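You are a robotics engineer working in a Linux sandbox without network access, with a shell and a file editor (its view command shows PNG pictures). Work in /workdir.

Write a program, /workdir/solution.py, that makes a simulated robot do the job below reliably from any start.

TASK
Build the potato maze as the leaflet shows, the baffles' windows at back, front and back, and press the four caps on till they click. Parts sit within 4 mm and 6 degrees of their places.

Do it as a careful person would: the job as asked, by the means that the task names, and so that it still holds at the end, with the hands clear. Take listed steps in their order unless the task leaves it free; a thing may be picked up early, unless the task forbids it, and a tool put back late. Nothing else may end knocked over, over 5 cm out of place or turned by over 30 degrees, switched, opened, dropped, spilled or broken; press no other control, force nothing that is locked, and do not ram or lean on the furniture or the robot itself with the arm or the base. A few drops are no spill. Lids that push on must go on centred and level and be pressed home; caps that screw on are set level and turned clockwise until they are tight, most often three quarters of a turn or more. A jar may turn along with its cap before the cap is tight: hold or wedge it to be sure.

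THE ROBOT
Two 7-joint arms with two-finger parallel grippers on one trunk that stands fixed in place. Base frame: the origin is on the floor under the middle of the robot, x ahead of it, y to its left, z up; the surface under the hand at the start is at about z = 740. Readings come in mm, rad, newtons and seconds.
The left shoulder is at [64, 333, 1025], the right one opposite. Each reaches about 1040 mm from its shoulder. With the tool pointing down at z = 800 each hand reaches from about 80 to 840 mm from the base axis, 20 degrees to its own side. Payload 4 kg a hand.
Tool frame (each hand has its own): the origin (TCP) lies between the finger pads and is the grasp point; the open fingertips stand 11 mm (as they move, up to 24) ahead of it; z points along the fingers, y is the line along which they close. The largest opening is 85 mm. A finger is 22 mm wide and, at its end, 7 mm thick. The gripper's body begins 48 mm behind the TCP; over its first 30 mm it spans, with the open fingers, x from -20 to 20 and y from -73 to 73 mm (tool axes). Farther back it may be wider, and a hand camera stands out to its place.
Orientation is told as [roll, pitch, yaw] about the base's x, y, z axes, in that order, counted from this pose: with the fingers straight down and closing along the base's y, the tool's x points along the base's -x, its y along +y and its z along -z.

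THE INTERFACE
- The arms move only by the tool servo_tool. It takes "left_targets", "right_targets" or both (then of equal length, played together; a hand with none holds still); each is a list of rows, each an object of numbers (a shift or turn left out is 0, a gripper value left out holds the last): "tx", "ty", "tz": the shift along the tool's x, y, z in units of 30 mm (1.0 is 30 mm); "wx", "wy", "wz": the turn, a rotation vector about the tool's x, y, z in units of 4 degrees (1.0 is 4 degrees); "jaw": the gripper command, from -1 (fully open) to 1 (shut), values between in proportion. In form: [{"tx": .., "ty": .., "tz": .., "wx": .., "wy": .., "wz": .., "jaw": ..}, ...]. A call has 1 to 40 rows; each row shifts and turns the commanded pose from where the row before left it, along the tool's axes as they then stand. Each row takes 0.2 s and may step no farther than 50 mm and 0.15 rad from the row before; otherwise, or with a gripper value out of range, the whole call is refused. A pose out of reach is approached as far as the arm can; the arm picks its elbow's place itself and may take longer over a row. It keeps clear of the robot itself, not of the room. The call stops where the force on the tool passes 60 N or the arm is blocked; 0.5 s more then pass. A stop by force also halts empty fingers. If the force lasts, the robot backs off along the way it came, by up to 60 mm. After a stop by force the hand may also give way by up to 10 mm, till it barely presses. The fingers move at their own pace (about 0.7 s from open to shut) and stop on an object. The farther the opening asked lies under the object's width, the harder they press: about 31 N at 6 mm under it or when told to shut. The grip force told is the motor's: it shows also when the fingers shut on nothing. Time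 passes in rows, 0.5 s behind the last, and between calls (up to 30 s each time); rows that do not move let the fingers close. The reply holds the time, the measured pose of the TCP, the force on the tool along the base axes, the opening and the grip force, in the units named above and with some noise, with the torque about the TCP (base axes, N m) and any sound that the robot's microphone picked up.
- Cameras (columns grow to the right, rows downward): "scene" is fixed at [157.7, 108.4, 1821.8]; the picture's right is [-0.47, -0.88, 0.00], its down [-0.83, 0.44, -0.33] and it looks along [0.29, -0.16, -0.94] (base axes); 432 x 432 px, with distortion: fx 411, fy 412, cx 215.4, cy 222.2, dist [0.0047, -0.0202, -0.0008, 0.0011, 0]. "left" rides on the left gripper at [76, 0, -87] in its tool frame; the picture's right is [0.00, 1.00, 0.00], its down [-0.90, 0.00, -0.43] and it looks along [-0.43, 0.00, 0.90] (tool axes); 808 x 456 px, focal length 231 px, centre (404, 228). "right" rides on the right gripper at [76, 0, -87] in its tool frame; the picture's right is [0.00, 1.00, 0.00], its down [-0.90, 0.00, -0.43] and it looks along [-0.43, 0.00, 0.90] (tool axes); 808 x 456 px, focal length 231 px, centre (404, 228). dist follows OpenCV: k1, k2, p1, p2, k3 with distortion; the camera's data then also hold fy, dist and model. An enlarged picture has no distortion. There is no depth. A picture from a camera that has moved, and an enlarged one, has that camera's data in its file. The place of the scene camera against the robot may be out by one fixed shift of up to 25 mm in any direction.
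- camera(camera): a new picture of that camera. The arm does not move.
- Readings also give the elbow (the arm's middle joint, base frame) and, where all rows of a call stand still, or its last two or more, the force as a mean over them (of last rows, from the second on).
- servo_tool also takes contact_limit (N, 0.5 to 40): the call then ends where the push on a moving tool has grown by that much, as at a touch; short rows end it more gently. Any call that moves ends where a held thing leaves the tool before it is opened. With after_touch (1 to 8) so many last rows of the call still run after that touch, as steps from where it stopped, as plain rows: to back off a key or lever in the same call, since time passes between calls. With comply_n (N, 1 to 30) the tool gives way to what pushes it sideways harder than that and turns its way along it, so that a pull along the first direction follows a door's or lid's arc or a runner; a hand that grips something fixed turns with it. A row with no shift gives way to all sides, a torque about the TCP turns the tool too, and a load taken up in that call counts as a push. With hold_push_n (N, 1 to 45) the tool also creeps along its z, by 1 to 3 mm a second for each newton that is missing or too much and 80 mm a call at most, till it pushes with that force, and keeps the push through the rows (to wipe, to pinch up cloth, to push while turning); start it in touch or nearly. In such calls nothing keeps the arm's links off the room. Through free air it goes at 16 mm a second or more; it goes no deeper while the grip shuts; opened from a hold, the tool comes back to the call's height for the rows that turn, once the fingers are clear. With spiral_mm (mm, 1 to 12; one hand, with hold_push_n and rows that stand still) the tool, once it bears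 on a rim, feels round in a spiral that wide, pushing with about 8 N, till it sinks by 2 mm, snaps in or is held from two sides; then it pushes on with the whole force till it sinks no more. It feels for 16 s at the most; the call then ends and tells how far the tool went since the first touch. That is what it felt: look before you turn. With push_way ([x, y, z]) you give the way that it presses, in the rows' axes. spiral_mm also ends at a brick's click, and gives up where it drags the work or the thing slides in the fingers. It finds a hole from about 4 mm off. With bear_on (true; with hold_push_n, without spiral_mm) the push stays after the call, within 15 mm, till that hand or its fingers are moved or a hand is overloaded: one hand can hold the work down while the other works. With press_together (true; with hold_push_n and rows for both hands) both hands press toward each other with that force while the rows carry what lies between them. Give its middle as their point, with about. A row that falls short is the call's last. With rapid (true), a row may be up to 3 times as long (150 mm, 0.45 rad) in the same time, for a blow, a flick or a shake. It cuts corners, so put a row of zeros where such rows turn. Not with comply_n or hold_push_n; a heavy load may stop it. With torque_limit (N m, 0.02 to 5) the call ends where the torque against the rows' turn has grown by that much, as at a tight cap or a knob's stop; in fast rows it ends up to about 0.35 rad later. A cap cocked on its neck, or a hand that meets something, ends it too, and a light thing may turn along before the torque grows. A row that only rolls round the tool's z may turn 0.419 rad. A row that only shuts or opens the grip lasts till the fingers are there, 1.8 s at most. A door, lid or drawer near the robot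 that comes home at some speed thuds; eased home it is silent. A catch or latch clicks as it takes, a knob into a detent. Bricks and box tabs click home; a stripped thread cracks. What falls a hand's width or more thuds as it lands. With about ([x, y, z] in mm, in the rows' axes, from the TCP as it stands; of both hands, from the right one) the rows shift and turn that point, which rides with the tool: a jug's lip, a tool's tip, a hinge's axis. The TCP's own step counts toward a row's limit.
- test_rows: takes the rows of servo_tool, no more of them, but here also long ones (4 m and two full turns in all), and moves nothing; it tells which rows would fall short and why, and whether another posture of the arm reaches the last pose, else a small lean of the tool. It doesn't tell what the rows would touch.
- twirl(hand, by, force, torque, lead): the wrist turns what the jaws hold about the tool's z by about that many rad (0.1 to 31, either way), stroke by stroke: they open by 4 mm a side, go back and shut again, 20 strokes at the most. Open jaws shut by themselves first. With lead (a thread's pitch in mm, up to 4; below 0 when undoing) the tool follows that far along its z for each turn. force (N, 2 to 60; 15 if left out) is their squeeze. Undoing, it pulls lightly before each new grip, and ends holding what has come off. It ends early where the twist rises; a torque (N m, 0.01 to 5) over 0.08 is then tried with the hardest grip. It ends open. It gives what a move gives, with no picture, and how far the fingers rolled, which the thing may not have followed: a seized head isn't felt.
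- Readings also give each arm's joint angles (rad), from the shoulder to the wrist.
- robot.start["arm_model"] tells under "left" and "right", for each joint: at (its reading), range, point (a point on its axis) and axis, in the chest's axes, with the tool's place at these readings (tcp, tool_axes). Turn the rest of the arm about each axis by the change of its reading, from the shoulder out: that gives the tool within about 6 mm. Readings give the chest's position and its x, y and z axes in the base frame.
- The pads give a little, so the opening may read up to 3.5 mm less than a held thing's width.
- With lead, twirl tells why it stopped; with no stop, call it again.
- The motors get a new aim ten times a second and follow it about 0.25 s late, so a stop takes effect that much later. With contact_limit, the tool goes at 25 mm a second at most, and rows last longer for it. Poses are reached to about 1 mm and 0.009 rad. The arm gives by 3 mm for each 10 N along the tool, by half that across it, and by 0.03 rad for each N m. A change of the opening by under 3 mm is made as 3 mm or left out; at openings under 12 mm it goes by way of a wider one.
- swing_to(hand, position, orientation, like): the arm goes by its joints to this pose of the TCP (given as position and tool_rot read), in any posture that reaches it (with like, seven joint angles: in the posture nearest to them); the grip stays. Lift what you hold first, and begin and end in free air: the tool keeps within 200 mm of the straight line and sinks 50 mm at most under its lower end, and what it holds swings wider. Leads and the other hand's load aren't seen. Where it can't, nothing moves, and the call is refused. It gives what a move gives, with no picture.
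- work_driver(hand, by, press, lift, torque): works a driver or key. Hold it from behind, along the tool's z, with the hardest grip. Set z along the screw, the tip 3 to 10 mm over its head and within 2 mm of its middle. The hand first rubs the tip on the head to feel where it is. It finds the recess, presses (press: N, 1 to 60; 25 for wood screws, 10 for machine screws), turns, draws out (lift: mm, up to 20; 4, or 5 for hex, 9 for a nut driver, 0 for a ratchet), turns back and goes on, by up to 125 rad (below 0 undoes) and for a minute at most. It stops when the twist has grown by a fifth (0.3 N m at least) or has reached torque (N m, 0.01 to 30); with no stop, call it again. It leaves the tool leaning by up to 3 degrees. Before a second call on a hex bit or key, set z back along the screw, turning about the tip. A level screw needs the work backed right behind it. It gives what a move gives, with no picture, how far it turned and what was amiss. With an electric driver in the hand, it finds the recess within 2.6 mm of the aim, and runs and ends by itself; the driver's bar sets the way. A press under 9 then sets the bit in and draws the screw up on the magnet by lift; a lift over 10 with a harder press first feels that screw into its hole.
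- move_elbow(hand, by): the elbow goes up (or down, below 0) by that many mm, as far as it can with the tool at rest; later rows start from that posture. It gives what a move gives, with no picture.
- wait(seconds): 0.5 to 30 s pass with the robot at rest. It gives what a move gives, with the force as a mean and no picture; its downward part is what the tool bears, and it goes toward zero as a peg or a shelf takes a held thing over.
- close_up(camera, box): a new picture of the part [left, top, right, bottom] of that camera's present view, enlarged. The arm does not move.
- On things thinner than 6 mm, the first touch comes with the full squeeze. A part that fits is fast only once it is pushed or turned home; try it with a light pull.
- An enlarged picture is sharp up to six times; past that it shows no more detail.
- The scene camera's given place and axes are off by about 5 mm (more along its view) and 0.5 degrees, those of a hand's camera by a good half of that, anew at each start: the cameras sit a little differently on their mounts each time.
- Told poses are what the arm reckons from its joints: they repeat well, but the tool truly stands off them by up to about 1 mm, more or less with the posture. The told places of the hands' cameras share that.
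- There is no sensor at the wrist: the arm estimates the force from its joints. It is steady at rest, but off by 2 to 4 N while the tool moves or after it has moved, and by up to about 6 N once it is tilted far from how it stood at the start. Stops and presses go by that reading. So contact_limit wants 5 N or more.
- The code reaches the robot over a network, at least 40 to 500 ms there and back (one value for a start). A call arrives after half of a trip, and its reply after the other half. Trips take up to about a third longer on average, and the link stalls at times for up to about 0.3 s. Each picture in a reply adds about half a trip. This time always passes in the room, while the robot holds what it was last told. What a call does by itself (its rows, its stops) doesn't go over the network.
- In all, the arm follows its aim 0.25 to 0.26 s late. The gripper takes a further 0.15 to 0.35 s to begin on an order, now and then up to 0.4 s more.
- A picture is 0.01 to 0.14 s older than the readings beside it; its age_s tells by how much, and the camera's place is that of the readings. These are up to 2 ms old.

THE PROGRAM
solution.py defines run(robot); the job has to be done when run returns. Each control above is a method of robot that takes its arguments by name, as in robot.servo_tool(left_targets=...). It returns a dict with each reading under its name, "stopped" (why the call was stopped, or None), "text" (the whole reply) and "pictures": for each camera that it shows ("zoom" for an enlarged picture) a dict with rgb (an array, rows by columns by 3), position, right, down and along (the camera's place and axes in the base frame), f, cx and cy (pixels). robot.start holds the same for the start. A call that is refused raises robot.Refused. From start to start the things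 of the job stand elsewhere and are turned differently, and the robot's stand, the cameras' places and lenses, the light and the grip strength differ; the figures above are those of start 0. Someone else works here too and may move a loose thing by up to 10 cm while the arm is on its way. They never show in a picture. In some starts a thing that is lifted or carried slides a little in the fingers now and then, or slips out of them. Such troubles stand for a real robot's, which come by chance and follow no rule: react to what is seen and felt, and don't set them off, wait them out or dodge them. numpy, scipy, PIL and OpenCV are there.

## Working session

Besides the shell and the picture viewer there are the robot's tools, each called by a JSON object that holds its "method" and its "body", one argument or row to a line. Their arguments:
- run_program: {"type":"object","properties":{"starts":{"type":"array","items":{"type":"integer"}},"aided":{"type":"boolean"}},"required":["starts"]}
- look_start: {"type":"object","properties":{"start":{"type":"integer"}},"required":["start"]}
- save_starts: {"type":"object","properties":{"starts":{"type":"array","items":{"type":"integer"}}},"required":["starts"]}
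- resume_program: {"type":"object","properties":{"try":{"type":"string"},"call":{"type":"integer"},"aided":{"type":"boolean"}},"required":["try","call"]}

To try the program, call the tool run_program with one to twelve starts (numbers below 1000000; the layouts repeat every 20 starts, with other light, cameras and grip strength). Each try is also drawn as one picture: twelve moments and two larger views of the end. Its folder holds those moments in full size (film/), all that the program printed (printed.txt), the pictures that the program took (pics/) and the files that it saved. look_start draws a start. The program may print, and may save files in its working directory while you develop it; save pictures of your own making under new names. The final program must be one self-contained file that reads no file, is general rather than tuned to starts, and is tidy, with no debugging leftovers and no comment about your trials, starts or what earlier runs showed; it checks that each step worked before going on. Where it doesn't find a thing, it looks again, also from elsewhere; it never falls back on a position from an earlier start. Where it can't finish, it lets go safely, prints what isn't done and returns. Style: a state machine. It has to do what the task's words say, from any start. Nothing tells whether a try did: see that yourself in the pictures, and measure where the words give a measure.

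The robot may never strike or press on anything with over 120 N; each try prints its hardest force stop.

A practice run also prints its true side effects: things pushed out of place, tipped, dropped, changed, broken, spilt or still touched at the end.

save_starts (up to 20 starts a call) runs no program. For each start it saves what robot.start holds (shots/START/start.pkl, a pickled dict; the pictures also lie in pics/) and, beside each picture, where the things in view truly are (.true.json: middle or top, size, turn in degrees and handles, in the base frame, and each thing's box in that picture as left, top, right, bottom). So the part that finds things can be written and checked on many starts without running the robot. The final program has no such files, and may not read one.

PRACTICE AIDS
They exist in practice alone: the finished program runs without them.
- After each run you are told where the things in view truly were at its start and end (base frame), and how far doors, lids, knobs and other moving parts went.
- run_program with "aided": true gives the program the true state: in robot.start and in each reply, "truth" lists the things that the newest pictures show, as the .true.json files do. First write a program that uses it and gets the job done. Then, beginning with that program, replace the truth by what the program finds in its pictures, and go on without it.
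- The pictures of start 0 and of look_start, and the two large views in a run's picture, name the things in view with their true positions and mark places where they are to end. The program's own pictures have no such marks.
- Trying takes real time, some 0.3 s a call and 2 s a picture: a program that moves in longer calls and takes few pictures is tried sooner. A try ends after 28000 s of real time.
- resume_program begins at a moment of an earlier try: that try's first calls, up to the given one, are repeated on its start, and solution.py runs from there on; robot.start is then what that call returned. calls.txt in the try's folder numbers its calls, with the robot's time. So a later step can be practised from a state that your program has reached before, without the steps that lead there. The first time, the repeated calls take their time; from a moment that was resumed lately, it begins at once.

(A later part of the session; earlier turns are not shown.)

```bash
cd /workdir && cat src/e_hand.py src/f_bench.py
```

```text
# ---------------------------------------------------------------- the hands

class Setback(Exception):
    """Something did not work as it should."""


class Link:
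    """The robot, with its newest readings and the clicks that it has heard."""

    def __init__(self, robot):
        self.robot, self.readings, self.clicks = robot, dict(robot.start), 0

    def call(self, tool, **arguments):
        try:
            reply = getattr(self.robot, tool)(**arguments)
        except self.robot.Refused as refusal:
            raise Setback(f"the robot refused a call: {refusal}") from refusal
        self.readings.update(reply)
        heard = " ".join(line for line in reply["text"].splitlines() if "heard" in line)
        self.clicks += "snap" in heard or "click" in heard
        return reply


class Hand:
    """One arm with its gripper and its camera."""

    def __init__(self, link, side):
        self.link, self.side = link, side
        self.shoulder, self.outward = SHOULDERS[side], 1 if side == "left" else -1
        self.mount = np.zeros(6)
        self.forget_aim()

    def reading(self, name):
        return np.array(self.link.readings[f"{self.side}_{name}"], float)

    @property
    def pose(self):
        axes = Rotation.from_euler("xyz", self.reading("tool_rot")).as_matrix()
        return Frame(self.reading("position"), axes @ np.diag([-1.0, 1.0, -1.0]))

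    @property
    def width(self):
        return float(self.reading("gripper_width"))

    @property
    def force(self):
        return float(np.linalg.norm(self.reading("contact_force")))

    def arm(self, pose):
        """From the shoulder to the wrist."""
        return pose.at([0.0, 0.0, -WRIST_TO_TCP]) - self.shoulder

    def spare_reach(self, pose):
        return UPPER_ARM + FOREARM - np.linalg.norm(self.arm(pose))

    def spare_bend(self, pose):
        """How far the wrist is from where the upper arm stands upright and the shoulder may spin round."""
        return np.linalg.norm(self.arm(pose) - UPPER_ARM * UP) - FOREARM

    def twist(self, pose):
        """The wrist's turn at a pose: 0 with the camera away from the shoulder. It cannot pass half a turn."""
        return wrap(pose.yaw - heading(self.arm(pose)))

    def within_reach(self, pose):
        """The pose, drawn towards the shoulder or away from it as far as the arm needs."""
        arm = self.arm(pose)
        distance = np.hypot(arm[0], arm[1])
        nearest = np.sqrt(max(280.0 ** 2, (FOREARM + 65) ** 2 - (UPPER_ARM - arm[2]) ** 2))
        wanted = np.clip(distance, nearest, np.sqrt((UPPER_ARM + FOREARM - 30) ** 2 - arm[2] ** 2))
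        return pose.shifted(arm * [1, 1, 0] * (wanted / distance - 1))

    def straighten(self):
        """Brings the elbow back up if it has sagged to one side, and unwinds a shoulder that has spun round."""
        elbow = self.reading("elbow") - self.shoulder
        if abs((elbow @ turn(heading(self.arm(self.pose))))[1]) > 135:
            self.link.call("move_elbow", hand=self.side, by=200)
            self.forget_aim()
        if abs(self.reading("joint angles")[2]) > 1.2:
            self.move([self.within_reach(self.aim.shifted(self.arm(self.aim) * [-0.9, -0.9, 0]))], 200.0)
            like = self.reading("joint angles") * [0, 0, 0, 1, 0, 1, 1] + [-self.outward * heading(self.arm(self.pose)), 0.2, 0, 0, 0, 0, 0]
            self.link.call("swing_to", hand=self.side, position=self.reading("position").tolist(),
                           orientation=self.reading("tool_rot").tolist(), like=like.tolist())
            self.forget_aim()

    def path(self, stops, speed):
        """Poses 0.2 s apart that lead through the stops, easing in and out of each leg."""
        poses, start = [], self.aim
        joint = -self.outward * self.reading("joint angles")[6]
        yaw = heading(self.arm(start)) + joint + wrap(self.twist(start) - joint)
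        for stop, pace in zip(stops, np.broadcast_to(speed, len(stops))):
            end_yaw = heading(self.arm(stop)) + self.twist(stop)
            lean = rotation_vector((turn(end_yaw - yaw) @ start.axes).T @ stop.axes)
            length = max(np.linalg.norm(stop.place - start.place) / (0.2 * pace),
                         np.hypot(end_yaw - yaw, 1.5 * np.linalg.norm(lean)) / 0.13)
            weights = np.ones(max(1, int(np.ceil(length))))
            if length > 2 and pace > 30:
                weights = np.r_[0.4, 0.7, weights[2:], 0.7, 0.4]
            for share in np.cumsum(weights) / weights.sum():
                axes = turn(share * (end_yaw - yaw)) @ start.axes @ spin(share * lean)
                poses.append(Frame(start.place + share * (stop.place - start.place), axes))
            start, yaw = stop, end_yaw
        return poses

    def forget_aim(self):
        self.aim, self.doubt = self.pose, np.diag([4.0] * 3 + [1e-4] * 3)

    def review_aim(self, shift):
        """Rows add up on the robot's commanded pose, which is not told: a Kalman filter keeps track of it."""
        lever = np.eye(6)
        lever[:3, 3:] = np.cross(shift, np.eye(3))
        doubt = lever @ self.doubt @ lever.T + np.diag([0.005] * 3 + [1e-8] * 3)
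        error = np.r_[self.pose.place - self.aim.place, rotation_vector(self.pose.axes @ self.aim.axes.T)]
        spread = doubt + np.diag([0.16] * 3 + [6e-6, 6e-6, 1.2e-5])
        if error @ np.linalg.solve(spread, error) > 50:
            self.forget_aim()
            return
        gain = doubt @ np.linalg.inv(spread)
        change = gain @ error
        self.aim = Frame(self.aim.place + change[:3], spin(change[3:]) @ self.aim.axes)
        self.doubt = doubt - gain @ doubt

    def servo(self, rows, **options):
        return self.link.call("servo_tool", **{f"{self.side}_targets": rows}, **options)["stopped"]

    def move(self, stops, speed, opening=None, **options):
        """Moves through the stops. Returns why the arm stopped early, or None."""
        poses, origin = self.path(stops, speed), self.aim
        for first in range(0, len(poses), 40):
            rows = []
            for pose in poses[first:first + 40]:
                step = self.aim.inverse() @ pose
                values = np.r_[step.place / 30.0, rotation_vector(step.axes) / np.radians(4)]
                rows.append(dict(zip(("tx", "ty", "tz", "wx", "wy", "wz"), values.tolist())))
                self.aim = pose
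            if opening is not None:
                rows[0]["jaw"] = 1 - opening / 42.5
            stopped = self.servo(rows, **options)
            if stopped:
                self.stop_on(poses, "row's line" in stopped)
                return stopped
        if self.force < 8:
            self.review_aim(self.aim.place - origin.place)
        return None

    def stop_on(self, poses, on_line):
        """After a touch the commanded pose lies on its way down, as low as the tool got."""
        if on_line and flat_distance(self.pose.place, poses[-1].place) < 4:
            self.aim = poses[-1].raised(self.pose.place[2] - poses[-1].place[2])
            self.doubt = self.doubt + np.diag([0.1, 0.1, 4.0, 0, 0, 0])
        else:
            self.forget_aim()

    def miss(self, goal):
        gap = self.pose.inverse() @ goal
        return np.linalg.norm(gap.place) + 150 * np.linalg.norm(rotation_vector(gap.axes))

    def go(self, *stops, speed=200.0, **options):
        """Moves through the stops and makes sure that the hand has got there."""
        stopped = self.move(stops, speed, **options)
        for _ in range(2):
            if not stopped and self.miss(stops[-1]) > 4 and self.force < 8:
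                stopped = self.move(stops[-1:], 80.0, **options)
        if stopped or self.miss(stops[-1]) > 10:
            raise Setback(f"the {self.side} hand did not get where it should: {stopped or 'it fell short'}")

    def travel(self, goal, height, opening=None):
        """Goes up to the height, across to above the goal and, minding any touch, down to it."""
        if self.aim.place[2] < height - 1:
            self.go(self.aim.raised(height - self.aim.place[2]))
        self.straighten()
        self.go(goal.raised(max(0.0, height - goal.place[2])), opening=opening)
        if goal.place[2] < height - 1:
            self.go(goal, contact_limit=9)

    def jaws(self, opening):
        self.servo([{"jaw": 1 - opening / 42.5}])

    def look(self, points=None, margin=6.0):
        """A picture, enlarged as far as it still shows the points."""
        if points is not None:
            seen = (self.pose @ Frame(CAMERA_PLACE, CAMERA_AXES)).nudged(self.mount).local(points)
            pixels = np.clip(CAMERA_SIZE / 2 + CAMERA_FOCAL * seen[:, :2] / np.maximum(seen[:, 2:], 1.0), 0, CAMERA_SIZE)
            low, high = pixels.min(0) - margin, pixels.max(0) + margin
            share = max(1 / 6, ((high - low) / CAMERA_SIZE).max())
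            if share < 0.9:
                half = share * CAMERA_SIZE / 2
                middle = np.clip((low + high) / 2, half, CAMERA_SIZE - half)
                frame = np.round(np.r_[middle - half, middle + half]).astype(int).tolist()
                return Picture(self.link.call("close_up", camera=self.side, box=frame)["pictures"]["zoom"], self)
        return Picture(self.link.call("camera", camera=self.side)["pictures"][self.side], self)


# ---------------------------------------------------------------- what is where

# How far a thing may be from where it is thought to be: mm along and rad about its own axes.
ROUGHLY = np.array([5.0, 5.0, 3.0, 0.005, 0.005, 0.025])
STANDING = np.array([1.5, 1.5, 0.3, 0.0, 0.0, 0.012])
IN_SLOT = np.array([0.7, 0.4, 0.3, 0.04, 0.002, 0.005])
IN_SOCKET = np.array([0.3, 0.3, 0.3, 0.012, 0.012, 0.012])
MOUNTING = np.array([3.0, 3.0, 5.0, 0.006, 0.006, 0.006])
SEARCHED = np.array([5.0, 3.0, 0.3, 0.0, 0.0, 0.025])
POOR_FIT, FAIR_FIT, GOOD_FIT = 0.3, 0.5, 0.75
LEAST_SCORE = {BASE: 0.22, RACK: 0.22, STAND: 0.15, LID: 0.3, POT: 0.33, POTATO: 0.48, CAP: 0.42}


class Bench:
    """The things on the table, and the hands that look at them."""

    def __init__(self, link):
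        self.hands = [Hand(link, "left"), Hand(link, "right")]
        self.base, self.rack, self.stand = Thing("base", BASE), Thing("rack", RACK), Thing("post stand", STAND)
        self.pot, self.potato, self.lid = Thing("pot", POT), Thing("potato", POTATO), Thing("lid", LID)
        self.caps = [Thing(f"cap {k + 1}", CAP) for k in range(4)]
        self.posts = [Thing(f"post {k + 1}", POST, Frame([(k - 1.5) * STAND_PITCH, 0, -STAND_HOLE_DEPTH]), self.stand)
                      for k in range(4)]
        names = ("window wall", "baffle 1", "baffle 2", "baffle 3", "short wall", "clear pane", "long wall")
        self.panels = [Thing(name, shape, Frame([0, (k - 3) * RACK_PITCH, -RACK_SLOT_DEPTH]), self.rack)
                       for k, (name, shape) in enumerate(zip(names, RACK_ORDER))]
        self.kit = [self.base, self.rack, self.stand, self.lid, self.pot, self.potato, *self.caps, *self.posts, *self.panels]
        self.calibrated = set()

    @property
    def things(self):
        """Those whose places are known."""
        return [thing for thing in self.kit if (thing.holder.offset if thing.holder in self.kit else thing.offset)]

    def fit(self, thing, pictures, spread, pivot=None, starts=()):
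        """Fits the thing from where it is and from any other starts; the best fit, the nearer the better, remains."""
        spread = spread * np.r_[np.ones(5), bool(thing.shape.symmetry), np.ones(len(spread) - 6)]
        before, tries = thing.pose, []
        for start in (before, *starts):
            thing.pose = start
            support = fit(thing, pictures, spread, self.things, pivot)
            tries.append((support - 0.004 * np.linalg.norm(thing.pose.place - before.place), support, thing.pose))
        _, support, thing.pose = max(tries, key=lambda each: each[0])
        return support

    def confirm(self, thing, pictures, spread, least=FAIR_FIT, starts=()):
        """Refines the thing's pose if the pictures show it about there."""
        before = thing.offset
        if self.fit(thing, pictures, spread, starts=starts) >= least:
            return True
        thing.offset = before
        return False

    def recognise(self, thing, picture, centre, radius):
        """Looks for a thing that stands by itself: where it was, else anywhere within the radius."""
        before, shape = thing.offset, thing.shape
        level = TABLE + {BASE: BASE_HEIGHT, RACK: RACK_HEIGHT, STAND: STAND_HEIGHT}.get(shape, TRAY_FLOOR)
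        sure = picture.hand in self.calibrated
        spread = STANDING if sure else ROUGHLY
        thing.offset = Frame([*centre[:2], level], before.yaw if before else 0.0)
        support = self.fit(thing, [picture], spread) if before and sure else 0.0
        if support >= GOOD_FIT:
            return True
        best, best_pose = max(support, FAIR_FIT), thing.pose if support > FAIR_FIT else None
        yaws = np.radians(np.arange(0, 360 / shape.symmetry, 3)) if shape.symmetry else [0.0]
        group = [thing] + [other for other in self.kit if other.holder is thing]
        others = [other for other in self.things if other not in group and other.holder not in self.hands]
        for score, pose in search(group, picture, centre, radius, yaws, 6):
            if score > LEAST_SCORE[shape] and all(other.distance(pose.at([[0, 0, 1]]))[0] > 4 for other in others):
                thing.offset = pose
                support = self.fit(thing, [picture], np.maximum(spread, SEARCHED))
                if support + 0.5 * (score - 1.5 * LEAST_SCORE[shape]) > best:
                    best, best_pose = support + 0.5 * (score - 1.5 * LEAST_SCORE[shape]), thing.pose
        thing.offset = Frame([*best_pose.place[:2], level], best_pose.yaw) if best_pose else before
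        return best_pose is not None

    def review(self, picture, things):
        """Looks in a wide picture for those of the things that may show well in it. Returns what it has found."""
        found, eye = [], picture.camera.place
        for thing in things:
            if thing.offset is None:
                centre, radius = eye + picture.camera.axes[:, 2] * 100, 350
            elif thing.holder is None and flat_distance(thing.pose.place, eye) < 300:
                centre, radius = thing.pose.place, 130
                others = [other for other in self.things if thing not in (other, other.holder)]
                if picture.visible(thing.pose.at(thing.shape.spots), others).mean() < 0.3:
                    continue
            else:
                continue
            if self.recognise(thing, picture, centre, radius):
                found.append(thing)
        return found

    def take_turn(self, hand):
        """Gets the other hand out of this one's way."""
        for other in self.hands:
            if other is not hand:
                self.park(other)

    def park(self, hand):
        """Draws the hand back towards its shoulder, and no farther out than a little past the kit."""
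        edge = max([0.0] + [(hand.outward * thing.corners[:, 1]).max() for thing in self.things if thing.holder is None])
        aside = np.clip(edge + 200 - abs(hand.shoulder[1]), 175, 230)
        rest = tool_pose(hand.shoulder + [np.sqrt(355 ** 2 - aside ** 2), hand.outward * aside, -60], 0.0)
        if np.linalg.norm(hand.pose.place - rest.place) > 50:
            hand.travel(rest, self.safe_height(hand))

    def safe_height(self, hand):
        """Where the TCP must be for the fingers, and what they hold, to pass over everything."""
        held = [thing.pose.place[2] for thing in self.things if thing.holder is hand]
        return FREE_AIR + max([16.0] + [hand.pose.place[2] - foot for foot in held])

    def find(self, thing, hand=None, near=None):
        """Looks for a thing from above, from one place after another."""
        near = thing if thing.offset else near
        if near:
            spots = [near.pose.place[:2] + shift for shift in ([-50, 0], [-130, 60], [30, -50], [-150, -50])]
        else:
            spots = [(480, y) for y in (60, -260, 380, -100, -400, 540)]
        for spot, twist in zip(spots, (1.4, -1.4) * 3):
            looker = hand or min(self.hands, key=lambda each: flat_distance(each.shoulder, spot))
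            yaw = heading(spot - looker.shoulder[:2]) + twist * looker.outward
            self.take_turn(looker)
            looker.travel(looker.within_reach(tool_pose([*spot, TABLE + 260], yaw).moved(x=-70)), self.safe_height(looker))
            picture = looker.look()
            if self.review(picture, [thing]):
                return picture
        raise Setback(f"the {thing.name} is nowhere to be seen")

    def calibrate(self, hand, thing):
        """Finds how the hand's camera sits on its mount, from four views of a flat thing."""
        self.take_turn(hand)
        bearing, pictures, sightings = heading(thing.pose.place - hand.shoulder), [], []
        side, level = np.sign(hand.twist(hand.pose)), thing.pose.place[2]
        for twist, height, back, aside in ((2.0, 200, 50, 40), (0.9, 260, 50, -70), (-0.3, 185, 60, 0), (-1.4, 220, 50, 70)):
            pose = tool_pose([*thing.pose.place[:2], TABLE + height], bearing + side * twist).moved(-back, aside)
            hand.travel(hand.within_reach(pose), self.safe_height(hand))
            picture = hand.look(thing.corners, margin=15)
            if self.recognise(thing, picture, thing.pose.place, 40) and self.confirm(
                    thing, [picture], ROUGHLY, starts=[thing.pose.raised(z) for z in (-14, -7, 7, 14)]):
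                pictures.append(picture)
                sightings.append(picture.camera.local(thing.pose.place))

        def misfit(values):
            places = [picture.told.nudged(values[2:] * MOUNTING).at(seen) for picture, seen in zip(pictures, sightings)]
            return np.r_[np.ravel(np.subtract(places, [*values[:2], level])), values[2:]]

        if len(pictures) > 2:
            values = least_squares(misfit, np.r_[thing.pose.place[:2], np.zeros(6)]).x
            thing.pose, hand.mount = Frame([*values[:2], level], thing.pose.yaw), values[2:] * MOUNTING
            self.fit(thing, pictures, np.r_[1.5, 1.5, 0.0, 0.0, 0.0, 0.01, MOUNTING / 1.5])
        if len(pictures) < 3 or self.fit(thing, pictures, np.r_[1.0, 1.0, 0.0, 0.0, 0.0, 0.005, MOUNTING / 3]) < GOOD_FIT:
            hand.mount, thing.offset = np.zeros(6), None
            raise Setback(f"the {hand.side} camera's views of the {thing.name} do not agree")
        self.calibrated.add(hand)

    def view(self, hand, pose, points, least_shift=0.0):
        """Moves to the spot around the pose that shows the points best, and takes a picture of them."""
        def worth(tool):
            camera = tool @ Frame(CAMERA_PLACE, CAMERA_AXES)
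            seen = camera.local(points)
            shown = np.all(abs(seen[:, :2]) < 0.46 * CAMERA_SIZE / CAMERA_FOCAL * seen[:, 2:], axis=1)
            for thing in [Thing("gripper", gripper, Frame([0, 0, 0]), hand), *self.things]:
                posed = Thing(thing.name, thing.shape, tool @ thing.offset) if thing.holder is hand else thing
                shown &= ~posed.hides(points, camera.place)
            return np.mean(shown / np.linalg.norm(seen, axis=1)) * (1 - flat_distance(tool.place, pose.place) / 700)

        gripper = gripper_shape(hand.width)
        shifts = [turn(pose.yaw + k * np.pi / 4) @ [length, 0, 0]
                  for length in (0, 35, 70, 130) if length >= least_shift for k in range(8 if length else 1)]
        hand.travel(max((hand.within_reach(pose.shifted(shift)) for shift in shifts), key=worth), self.safe_height(hand))
        return hand.look(np.vstack([points + [x, y, 0] for x in (-25, 25) for y in (-25, 25)]))

    def clearance(self, skins, part):
        """For each set of points, its distance from all but the part."""
        near = [thing for thing in self.things if thing is not part and thing.distance(skins[0, :1])[0] < 200]
        return np.min([np.full(len(skins), 99.0)] + [thing.distance(skins).min(1) for thing in near], axis=0)
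```

```bash
cd /workdir && cat src/g_build.py
```

```text
# ---------------------------------------------------------------- the job

class Grip:
    """How a kind of part is held: the heights above its foot of the pads' contact and of the fingertips,
    its width, the openings for taking it and for letting it go, and where along it the fingers may lie."""

    def __init__(self, contact, lowest, width, opening, release, spots=(0.0,)):
        self.contact, self.lowest, self.width, self.opening, self.release = contact, lowest, width, opening, release
        self.spots = spots

    def tools(self, yaws, lean):
        """The tool's possible poses in the part's frame."""
        overlap = (self.contact - self.lowest - 11 * np.sin(lean)) / np.cos(lean)
        return [tool_pose([x, 0, self.contact], yaw, lean).moved(z=overlap - finger_reach(self.width))
                for x in self.spots for yaw in yaws]


SHORT_GRIP, LONG_GRIP = Grip(70, 55, 4, 22, 14), Grip(69, 54, 4, 22, 14, spots=(-6.0, -2.5, 2.5, 6.0))
GRIPS = {POT: Grip(34, 24, 53, 72, 68), POTATO: Grip(25, 16, 37, 56, 50), BAFFLE: Grip(83, 68, 4, 22, 14),
         POST: Grip(80, 64, 20, 38, 30), LID: Grip(17, 7, 23, 42, 38), CAP: Grip(11, 3.5, 20, 36, 30),
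         WINDOW_WALL: SHORT_GRIP, SHORT_WALL: SHORT_GRIP, LONG_WALL: LONG_GRIP, PANE: LONG_GRIP}


FEELERS = 1.2 * np.array([(0, 0, 0), (0, 1, 0), (0, -1, 0), (1, 0, 0), (-1, 0, 0)])


class Step:
    """One part, its seat in the maze's frame, how deep it is led into it, and the posts that lead it."""

    def __init__(self, part, place, yaw, depth, guides=()):
        self.part, self.seat, self.depth, self.guides = part, Frame(place, np.radians(yaw)), depth, guides
        self.grip, self.home = GRIPS[part.shape], (part.holder, part.offset)


def leaflet(bench):
    """The steps in the leaflet's order. A baffle's own x points to its window."""
    window, *baffles, short, pane, long = bench.panels
    posts, post_top = bench.posts, POST_HEIGHT - SOCKET_DEPTH
    return [Step(bench.pot, [RECESS_X, 0, -RECESS_DEPTH], 0, RECESS_DEPTH),
            Step(bench.potato, [RECESS_X, 0, SOIL_HEIGHT - RECESS_DEPTH], 0, POT_HEIGHT - SOIL_HEIGHT),
            *(Step(baffle, [x, 0, -SLOT_DEPTH], yaw, SLOT_DEPTH) for baffle, x, yaw in zip(baffles, SLOTS, (90, -90, 90))),
            *(Step(post, [x, y, -SOCKET_DEPTH], 0, SOCKET_DEPTH) for post, (x, y) in zip(posts, CORNERS)),
            Step(window, [105, 0, 0], 90, post_top, posts[1:3]),
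            Step(short, [-105, 0, 0], 90, post_top, posts[::3]),
            Step(long, [0, 50, 0], 0, post_top, posts[:2]),
            Step(pane, [0, -50, 0], 0, post_top, posts[2:]),
            Step(bench.lid, [0, 0, post_top], 0, PIN_HEIGHT, posts),
            *(Step(cap, [x, y, post_top + LID_THICKNESS + 1], 0, PIN_HEIGHT - LID_THICKNESS - 1, [post])
              for cap, post, (x, y) in zip(bench.caps, posts, CORNERS))]


def turns(symmetry):
    return np.linspace(0, 2 * np.pi, symmetry or 24, endpoint=False)


def window_points(side):
    return np.array([(side * x, y, z) for x in range(7, 38, 3) for y in (-2.1, 2.1) for z in (85, 81)], float)


class Builder:
    """A state machine: each state is a method that returns the next state."""

    def __init__(self, robot):
        self.link = Link(robot)
        self.bench = Bench(self.link)
        self.steps, self.unpressed = leaflet(self.bench), []
        self.hand, self.grasp, self.setbacks, self.clicks = self.bench.hands[0], None, 0, 0

    def run(self):
        state = self.survey
        while state:
            try:
                state = state()
            except Setback as setback:
                print(f"Setback: {setback}.")
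                self.setbacks += 1
                state = None if state == self.give_up else self.recover if self.setbacks < 7 else self.give_up
        undone = [f"fit {step.part.name}" for step in self.steps] + [f"press {cap.name}" for cap in self.unpressed]
        print(f"Not done: {', '.join(undone)}." if undone else "The potato maze is built.")

    # ---- helpers

    @property
    def step(self):
        return self.steps[0]

    def holding(self):
        return bool(self.steps) and self.step.part.holder is self.hand and self.hand.width > self.step.grip.width / 2

    def seated(self):
        part, seat = self.step.part, self.seat()
        turned_round = part.shape is BAFFLE and abs(wrap(part.pose.yaw - seat.yaw)) > 1
        return part.holder is self.bench.base and flat_distance(part.pose.place, seat.place) < 3 and not turned_round

    def check_hold(self):
        if not self.holding():
            raise Setback(f"the {self.step.part.name} is not in the fingers")

    def rise(self):
        height = self.bench.safe_height(self.hand) - self.hand.aim.place[2]
        if height > 0:
            self.hand.go(self.hand.aim.raised(min(height, 22)), self.hand.aim.raised(height), speed=(50, 150))

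    def strain(self, hand, tools, opening, lift):
        """How awkward each tool pose is: for the arm's reach, for the wrist and for the room around the fingers."""
        skin = gripper_skin(opening)
        skins = np.array([np.vstack([tool.at(skin), tool.raised(22).at(skin)]) for tool in tools])
        room = self.bench.clearance(skins, self.step.part)
        cost = 0.5 * np.maximum(0, 15 - room) + 6 * np.maximum(0, 6 - room) + 200 * (room < 0.5)
        for k, tool in enumerate(tools):
            spare, bend, twist = hand.spare_reach(tool.raised(lift)), hand.spare_bend(tool.raised(lift)), abs(hand.twist(tool))
            cost[k] += 3 * max(0, 35 - spare) + 1000 * max(0, 8 - spare) + 0.8 * max(0, 50 - bend)
            cramp = max(0, 275 - np.linalg.norm(hand.arm(tool)))
            cost[k] += 2 * cramp + 1000 * max(0, cramp - 25)
            cost[k] += 2 * twist ** 2 + 1000 * (twist > WIDEST_TWIST - 1.2 * tool.lean)
            cost[k] += 0.5 * max(0, -hand.outward * tool.place[1] - 250)
        return cost

    def best_seating(self, hand, grasp, seat):
        """The least awkward of the tool poses that put the part into the seat, and its strain."""
        shape = self.step.part.shape
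        tools = [seat.moved(yaw=yaw) @ grasp for yaw in turns(1 if shape is BAFFLE else shape.symmetry)]
        cost = self.strain(hand, tools, self.step.grip.release, FREE_AIR - seat.place[2])
        inward = self.bench.base.pose.place - seat.place
        cost += [-0.05 * inward @ turn(tool.yaw)[:, 0] for tool in tools]
        return tools[np.argmin(cost)], cost.min()

    def plan_grasp(self, hands):
        """Chooses the hand, and the tool's pose in the part's frame, that suit both taking and seating it."""
        part, grip, options = self.step.part, self.step.grip, []
        start, seat = part.pose.upright(), self.bench.base.pose @ self.step.seat
        for hand in hands:
            for lean in np.radians([0, 12, 22, 32, 40]):
                grasps = grip.tools(turns(part.shape.symmetry * (2 if part.shape is LID else 1)), lean)
                costs = self.strain(hand, [start @ grasp for grasp in grasps], grip.opening, FREE_AIR - start.place[2])
                for k in np.argsort(costs)[:8 if part.shape.symmetry else 1]:
                    cost = costs[k] + self.best_seating(hand, grasps[k], seat)[1]
                    options.append((cost + 130 * lean + flat_distance(hand.shoulder, start.place) / 15, hand, grasps[k]))
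        _, self.hand, self.grasp = min(options, key=lambda option: option[0])

    def locate_part(self, picture):
        bench, part = self.bench, self.step.part
        lead = part.holder or part
        if not bench.recognise(lead, picture, lead.pose.place, 130):
            return False
        leanings = [part.pose.upright().nudged([0, 0, 0, lean, 0, 0]) for lean in (-0.08, 0.08) if part.shape in RACK_ORDER]
        return part is lead or bench.confirm(part, [picture], self.play(part), self.least_fit(part), leanings)

    @staticmethod
    def play(part):
        return IN_SOCKET if part.shape is POST else IN_SLOT if part.shape in RACK_ORDER else STANDING

    @staticmethod
    def least_fit(part):
        return 0.2 if part.shape is PANE else FAIR_FIT

    def beside(self, tool):
        """The tool's pose above the part, within reach and, for a panel, so far aside that a face shows."""
        part = self.step.part
        aside = turn(part.pose.yaw)[:, 1] * (60 + 15 * self.setbacks) * (part.shape in RACK_ORDER)
        views = [self.hand.within_reach(tool.shifted(side * aside)) for side in (-1, 1)]
        return max(views, key=lambda view: min(45.0, abs(part.pose.local(view.at(CAMERA_PLACE))[1])))

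    def window_side(self, baffle, picture):
        """1 if the baffle's window is where its pose says, -1 if at its other end."""
        if abs(baffle.pose.local(picture.camera.place)[1]) < 20:
            raise Setback(f"{baffle.name} is seen edge-on")
        light = []
        for side in (1, -1):
            points = baffle.pose.at(window_points(side))
            points = points[picture.visible(points, self.bench.things)]
            if len(points) < 6:
                raise Setback(f"the window of {baffle.name} is hidden")
            light.append(picture.colours(points).mean())
        if abs(light[0] - light[1]) < 0.2:
            raise Setback(f"the window of {baffle.name} cannot be made out")
        return np.sign(light[0] - light[1])

    def measure_hold(self, lifted=True):
        """Finds how the part lies in the fingers, which hold it true across but let it slide along the pads."""
        hand, part, grip = self.hand, self.step.part, self.step.grip
        picture, before = hand.look(part.corners), part.pose
        swivel = 0.02 if part.shape is LID else 0.004
        pivot = Frame(before.at([0, 0, grip.contact]), hand.pose.yaw)
        along, down = (0.5 + 4 * np.sin(hand.pose.lean), 3.0) if lifted else (self.play(part)[0], 0.3)
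        overlap = part.corners[:, 2].max() - hand.pose.at([0, 0, finger_reach(grip.width)])[2]
        slides = [before.raised(-slide) for slide in (7, 14, 21, 28) if lifted and slide < overlap - 10]
        support = self.bench.fit(part, [picture], np.array([along, 0.5, down, 0.004, 0.006, swivel]), pivot, slides)
        if support < GOOD_FIT and lifted:
            near, part.pose = part.pose, before
            if self.bench.fit(part, [picture], np.array([4.0, 0.5, 8.0, 0.004, 0.07, 3 * swivel]), pivot) < support + 0.1:
                part.pose = near
        return picture

    def top_points(self, things):
        return np.vstack([thing.pose.at(rectangle(0, 0, *(0.9 * (thing.shape.high - thing.shape.low)[:2]),
                                                  thing.shape.high[2] + 0.1, 6.0)[:, :3]) for thing in things])

    def seat(self):
        """The part's seat, moved to where the tops of its posts really are."""
        base, step = self.bench.base, self.step
        if not step.guides:
            return base.pose @ step.seat
        height = step.seat.place[2] + step.depth + SOCKET_DEPTH
        tops = np.array([complex(*post.offset.at([0, 0, height])[:2]) for post in step.guides])
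        places = np.array([complex(*CORNERS[self.bench.posts.index(post)]) for post in step.guides])
        yaw = np.angle(np.vdot(places - places.mean(), tops - tops.mean()))
        shift = tops.mean() - places.mean()
        return base.pose @ Frame(step.seat.place + [shift.real, shift.imag, 0], step.seat.yaw + yaw)

    # ---- states

    def survey(self):
        bench = self.bench
        large = [bench.base, bench.rack, bench.lid]
        for hand in bench.hands if not bench.things else ():
            picture = Picture(self.link.readings["pictures"][hand.side], hand)
            bench.review(picture, [thing for thing in large if thing.offset is None])
        for thing in large:
            if thing.offset is None:
                bench.find(thing)
        return self.calibrate

    def calibrate(self):
        bench = self.bench
        for hand, things in zip(bench.hands, ((bench.base, bench.rack), (bench.lid, bench.base))):
            if hand not in bench.calibrated:
                self.hand = hand
                bench.calibrate(hand, things[self.setbacks % 2])
        return self.take_stock

    def take_stock(self):
        bench = self.bench
        while missing := [thing for thing in bench.kit if thing.offset is None]:
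            bench.review(bench.find(missing[0], near=bench.lid), missing[1:])
        return self.choose

    def choose(self):
        self.setbacks, self.clicks = 0, self.link.clicks
        return self.approach if self.steps else self.press if self.unpressed else self.clear_away

    def approach(self):
        bench, part = self.bench, self.step.part
        self.plan_grasp(bench.hands)
        hand = self.hand
        bench.take_turn(hand)
        above = part.pose.upright() @ self.grasp
        above = above.raised(bench.safe_height(hand) - above.place[2])
        hand.travel(self.beside(above), bench.safe_height(hand), self.step.grip.opening)
        self.first_look = hand.look(np.vstack([(part.holder or part).corners, part.corners]), margin=25)
        before = part.pose
        if not self.locate_part(self.first_look):
            raise Setback(f"the {part.name} is not where it was")
        if part.shape is BAFFLE and self.window_side(part, self.first_look) < 0:
            part.pose = part.pose.moved(yaw=np.pi)
        if flat_distance(before.place, part.pose.place) > 12:
            bench.review(hand.look(), bench.kit)
            return self.approach
        return self.take

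    def take(self):
        hand, part, grip = self.hand, self.step.part, self.step.grip
        self.plan_grasp([hand])
        hover = part.shape.high[2] - grip.lowest + 10
        hand.travel((part.pose.upright() @ self.grasp).raised(hover), self.bench.safe_height(hand))
        picture = hand.look(part.corners, margin=15)
        if not self.bench.confirm(part, [picture], self.play(part), self.least_fit(part)):
            raise Setback(f"the {part.name} has gone from under the hand")
        self.bench.confirm(part, [self.first_look, picture], self.play(part), self.least_fit(part))
        tool = part.pose.upright() @ self.grasp
        top = part.shape.high * UP
        hand.go(tool.raised(hover - 6).shifted(part.pose.at(top) - part.pose.upright().at(top)), tool, contact_limit=9)
        hand.jaws(0)
        if abs(hand.width - grip.width) > 3:
            raise Setback(f"the fingers have not closed on the {part.name}")
        self.step.home = part.holder, part.offset
        part.holder, part.offset = hand, Frame(hand.pose.local(part.pose.place) * [1, 0, 1], self.grasp.axes.T)
        self.measure_hold(lifted=False)
        self.rise()
        self.check_hold()
        return self.align

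    def align(self):
        bench, hand, step = self.bench, self.hand, self.step
        tool, _ = self.best_seating(hand, step.part.offset.inverse(), self.seat())
        if step.guides:
            points = self.top_points(step.guides)
        else:
            points = bench.base.pose.at(BASE.edges[::4, :3]) + 0.1 * UP
        before = bench.base.pose
        picture = bench.view(hand, tool.raised(bench.safe_height(hand) - tool.place[2]), points)
        self.check_hold()
        if not bench.recognise(bench.base, picture, before.place, 130):
            bench.find(bench.base, hand)
            raise Setback("the maze was not where it had been")
        if np.linalg.norm(bench.base.pose.at(BASE.corners) - before.at(BASE.corners), axis=1).max() > 15:
            return self.align
        for post in step.guides:
            bench.confirm(post, [picture], IN_SOCKET)
        self.measure_hold()
        return self.insert

    def insert(self):
        bench, hand, step = self.bench, self.hand, self.step
        tool, _ = self.best_seating(hand, step.part.offset.inverse(), self.seat())
        hand.travel(tool.raised(step.depth + 12), bench.safe_height(hand))
        self.check_hold()
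        picture = self.measure_hold()
        before = bench.base.offset
        support = bench.fit(bench.base, [picture], STANDING / 3)
        if support < GOOD_FIT or step.guides:
            bench.base.offset = before
        if 0 < support < POOR_FIT:
            raise Setback("the maze is no longer under the hand")
        tool, _ = self.best_seating(hand, step.part.offset.inverse(), self.seat())
        for shift in FEELERS:
            aim = tool.shifted(self.seat().axes @ shift)
            hand.go(aim.raised(step.depth + 3), contact_limit=8)
            aim = aim.shifted(0.7 * (hand.aim.place - hand.pose.place) * [1, 1, 0])
            hand.move([aim.raised(max(step.depth - 5, 4)), aim.raised(3), aim.raised(-4)], (8, 25, 10), contact_limit=7)
            if 2.5 < hand.pose.place[2] - tool.place[2] < step.depth - 6:
                hand.move([aim.raised(-5)], 15, contact_limit=10)
            self.check_hold()
            height = hand.pose.place[2] - tool.place[2]
            if height < min(step.depth / 2, 30):
                return self.let_go
            hand.move([aim.raised(step.depth + 3)], 40)
            if not step.depth - 6 < height < step.depth + 3:
                break
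        raise Setback(f"the {step.part.name} has not gone into its seat")

    def let_go(self):
        bench, hand, step = self.bench, self.hand, self.step
        part, seat = step.part, self.seat()
        if flat_distance(hand.pose.place, hand.aim.place) > 0.5:
            hand.move([hand.aim.shifted((hand.pose.place - hand.aim.place) * [1, 1, 0])], 20)
        hand.jaws(step.grip.release)
        part.pass_to(bench.base)
        part.pose = Frame(seat.place, seat.yaw + (part.pose.yaw - seat.yaw) * (part.shape.symmetry == 0))
        self.rise()
        return self.inspect

    def inspect(self):
        bench, hand, part = self.bench, self.hand, self.step.part
        if part.shape is BAFFLE:
            hand.travel(self.beside(hand.aim), bench.safe_height(hand))
            picture = hand.look(part.corners, margin=30)
        else:
            picture = bench.view(hand, hand.aim, self.top_points([part]))
        bench.confirm(bench.base, [picture], STANDING / 2, GOOD_FIT)
        if not bench.confirm(part, [picture], self.play(part), 0.7 * self.least_fit(part)):
            raise Setback(f"the {part.name} is not to be seen in its seat")
        if part.shape is BAFFLE and self.window_side(part, picture) < 0:
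            part.pose = part.pose.moved(yaw=np.pi)
        if not self.seated():
            raise Setback(f"the {part.name} does not sit as it should")
        if part.shape is CAP and self.link.clicks == self.clicks:
            self.unpressed.append(part)
        self.steps.pop(0)
        return self.choose

    def press(self):
        bench, cap = self.bench, self.unpressed[0]
        self.hand = hand = min(bench.hands, key=lambda each: flat_distance(each.shoulder, cap.pose.place))
        bench.take_turn(hand)
        bearing = heading(cap.pose.place - hand.shoulder)
        yaw = bearing + np.clip(wrap(heading(bench.base.pose.place - cap.pose.place) - bearing), -2.0, 2.0)
        hand.jaws(0)
        picture = bench.view(hand, tool_pose([*cap.pose.place[:2], bench.safe_height(hand) + 20], yaw), self.top_points([cap]))
        if not bench.confirm(cap, [picture], STANDING):
            bench.find(bench.base, hand)
            raise Setback(f"{cap.name} is not where it was put")
        tool, clicks = tool_pose(cap.pose.at([0, 0, CAP_HEIGHT + finger_reach(0)]), yaw), self.link.clicks
        hand.travel(tool.raised(6), bench.safe_height(hand))
        idle = hand.reading("contact_force")
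        for depth in range(3, 64, 3):
            stopped = hand.servo([{"tz": (9 if depth == 3 else 3) / 60}] * 2 + [{"tz": 0.0}] * 2)
            if stopped or self.link.clicks > clicks or np.linalg.norm(hand.reading("contact_force") - idle) > 48:
                break
        hand.aim = tool.raised(-depth)
        hand.move([tool.raised(6)], 40)
        self.rise()
        self.unpressed.pop(0)
        if self.link.clicks == clicks:
            self.unpressed.append(cap)
            raise Setback(f"{cap.name} has not clicked")
        return self.choose

    def clear_away(self):
        for hand in self.bench.hands:
            self.bench.park(hand)

    def recover(self):
        bench, hand = self.bench, self.hand
        if self.holding():
            self.rise()
            return self.align
        part = self.step.part if self.steps else None
        if part and part.holder is hand:
            part.holder, part.offset = self.step.home
        elif part and hand.width < self.step.grip.release - 4:
            hand.jaws(self.step.grip.opening)
        self.rise()
        if len(bench.calibrated) < 2 or len(bench.things) < len(bench.kit):
            return self.survey
        if not part:
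            return self.press if self.unpressed else self.clear_away
        if self.seated():
            return self.inspect
        bench.find(part.holder or part)
        return self.approach

    def give_up(self):
        if self.holding():
            self.rise()
            holder, offset = self.step.home
            tool = (holder.pose @ offset if holder else offset) @ self.step.part.offset.inverse()
            self.hand.travel(tool.raised(25), self.bench.safe_height(self.hand))
            self.hand.move([tool.raised(-5)], 12, contact_limit=7)
            self.hand.jaws(self.step.grip.release)
            self.step.part.pass_to(None)
        self.rise()
        return self.clear_away()


def run(robot):
    Builder(robot).run()
```

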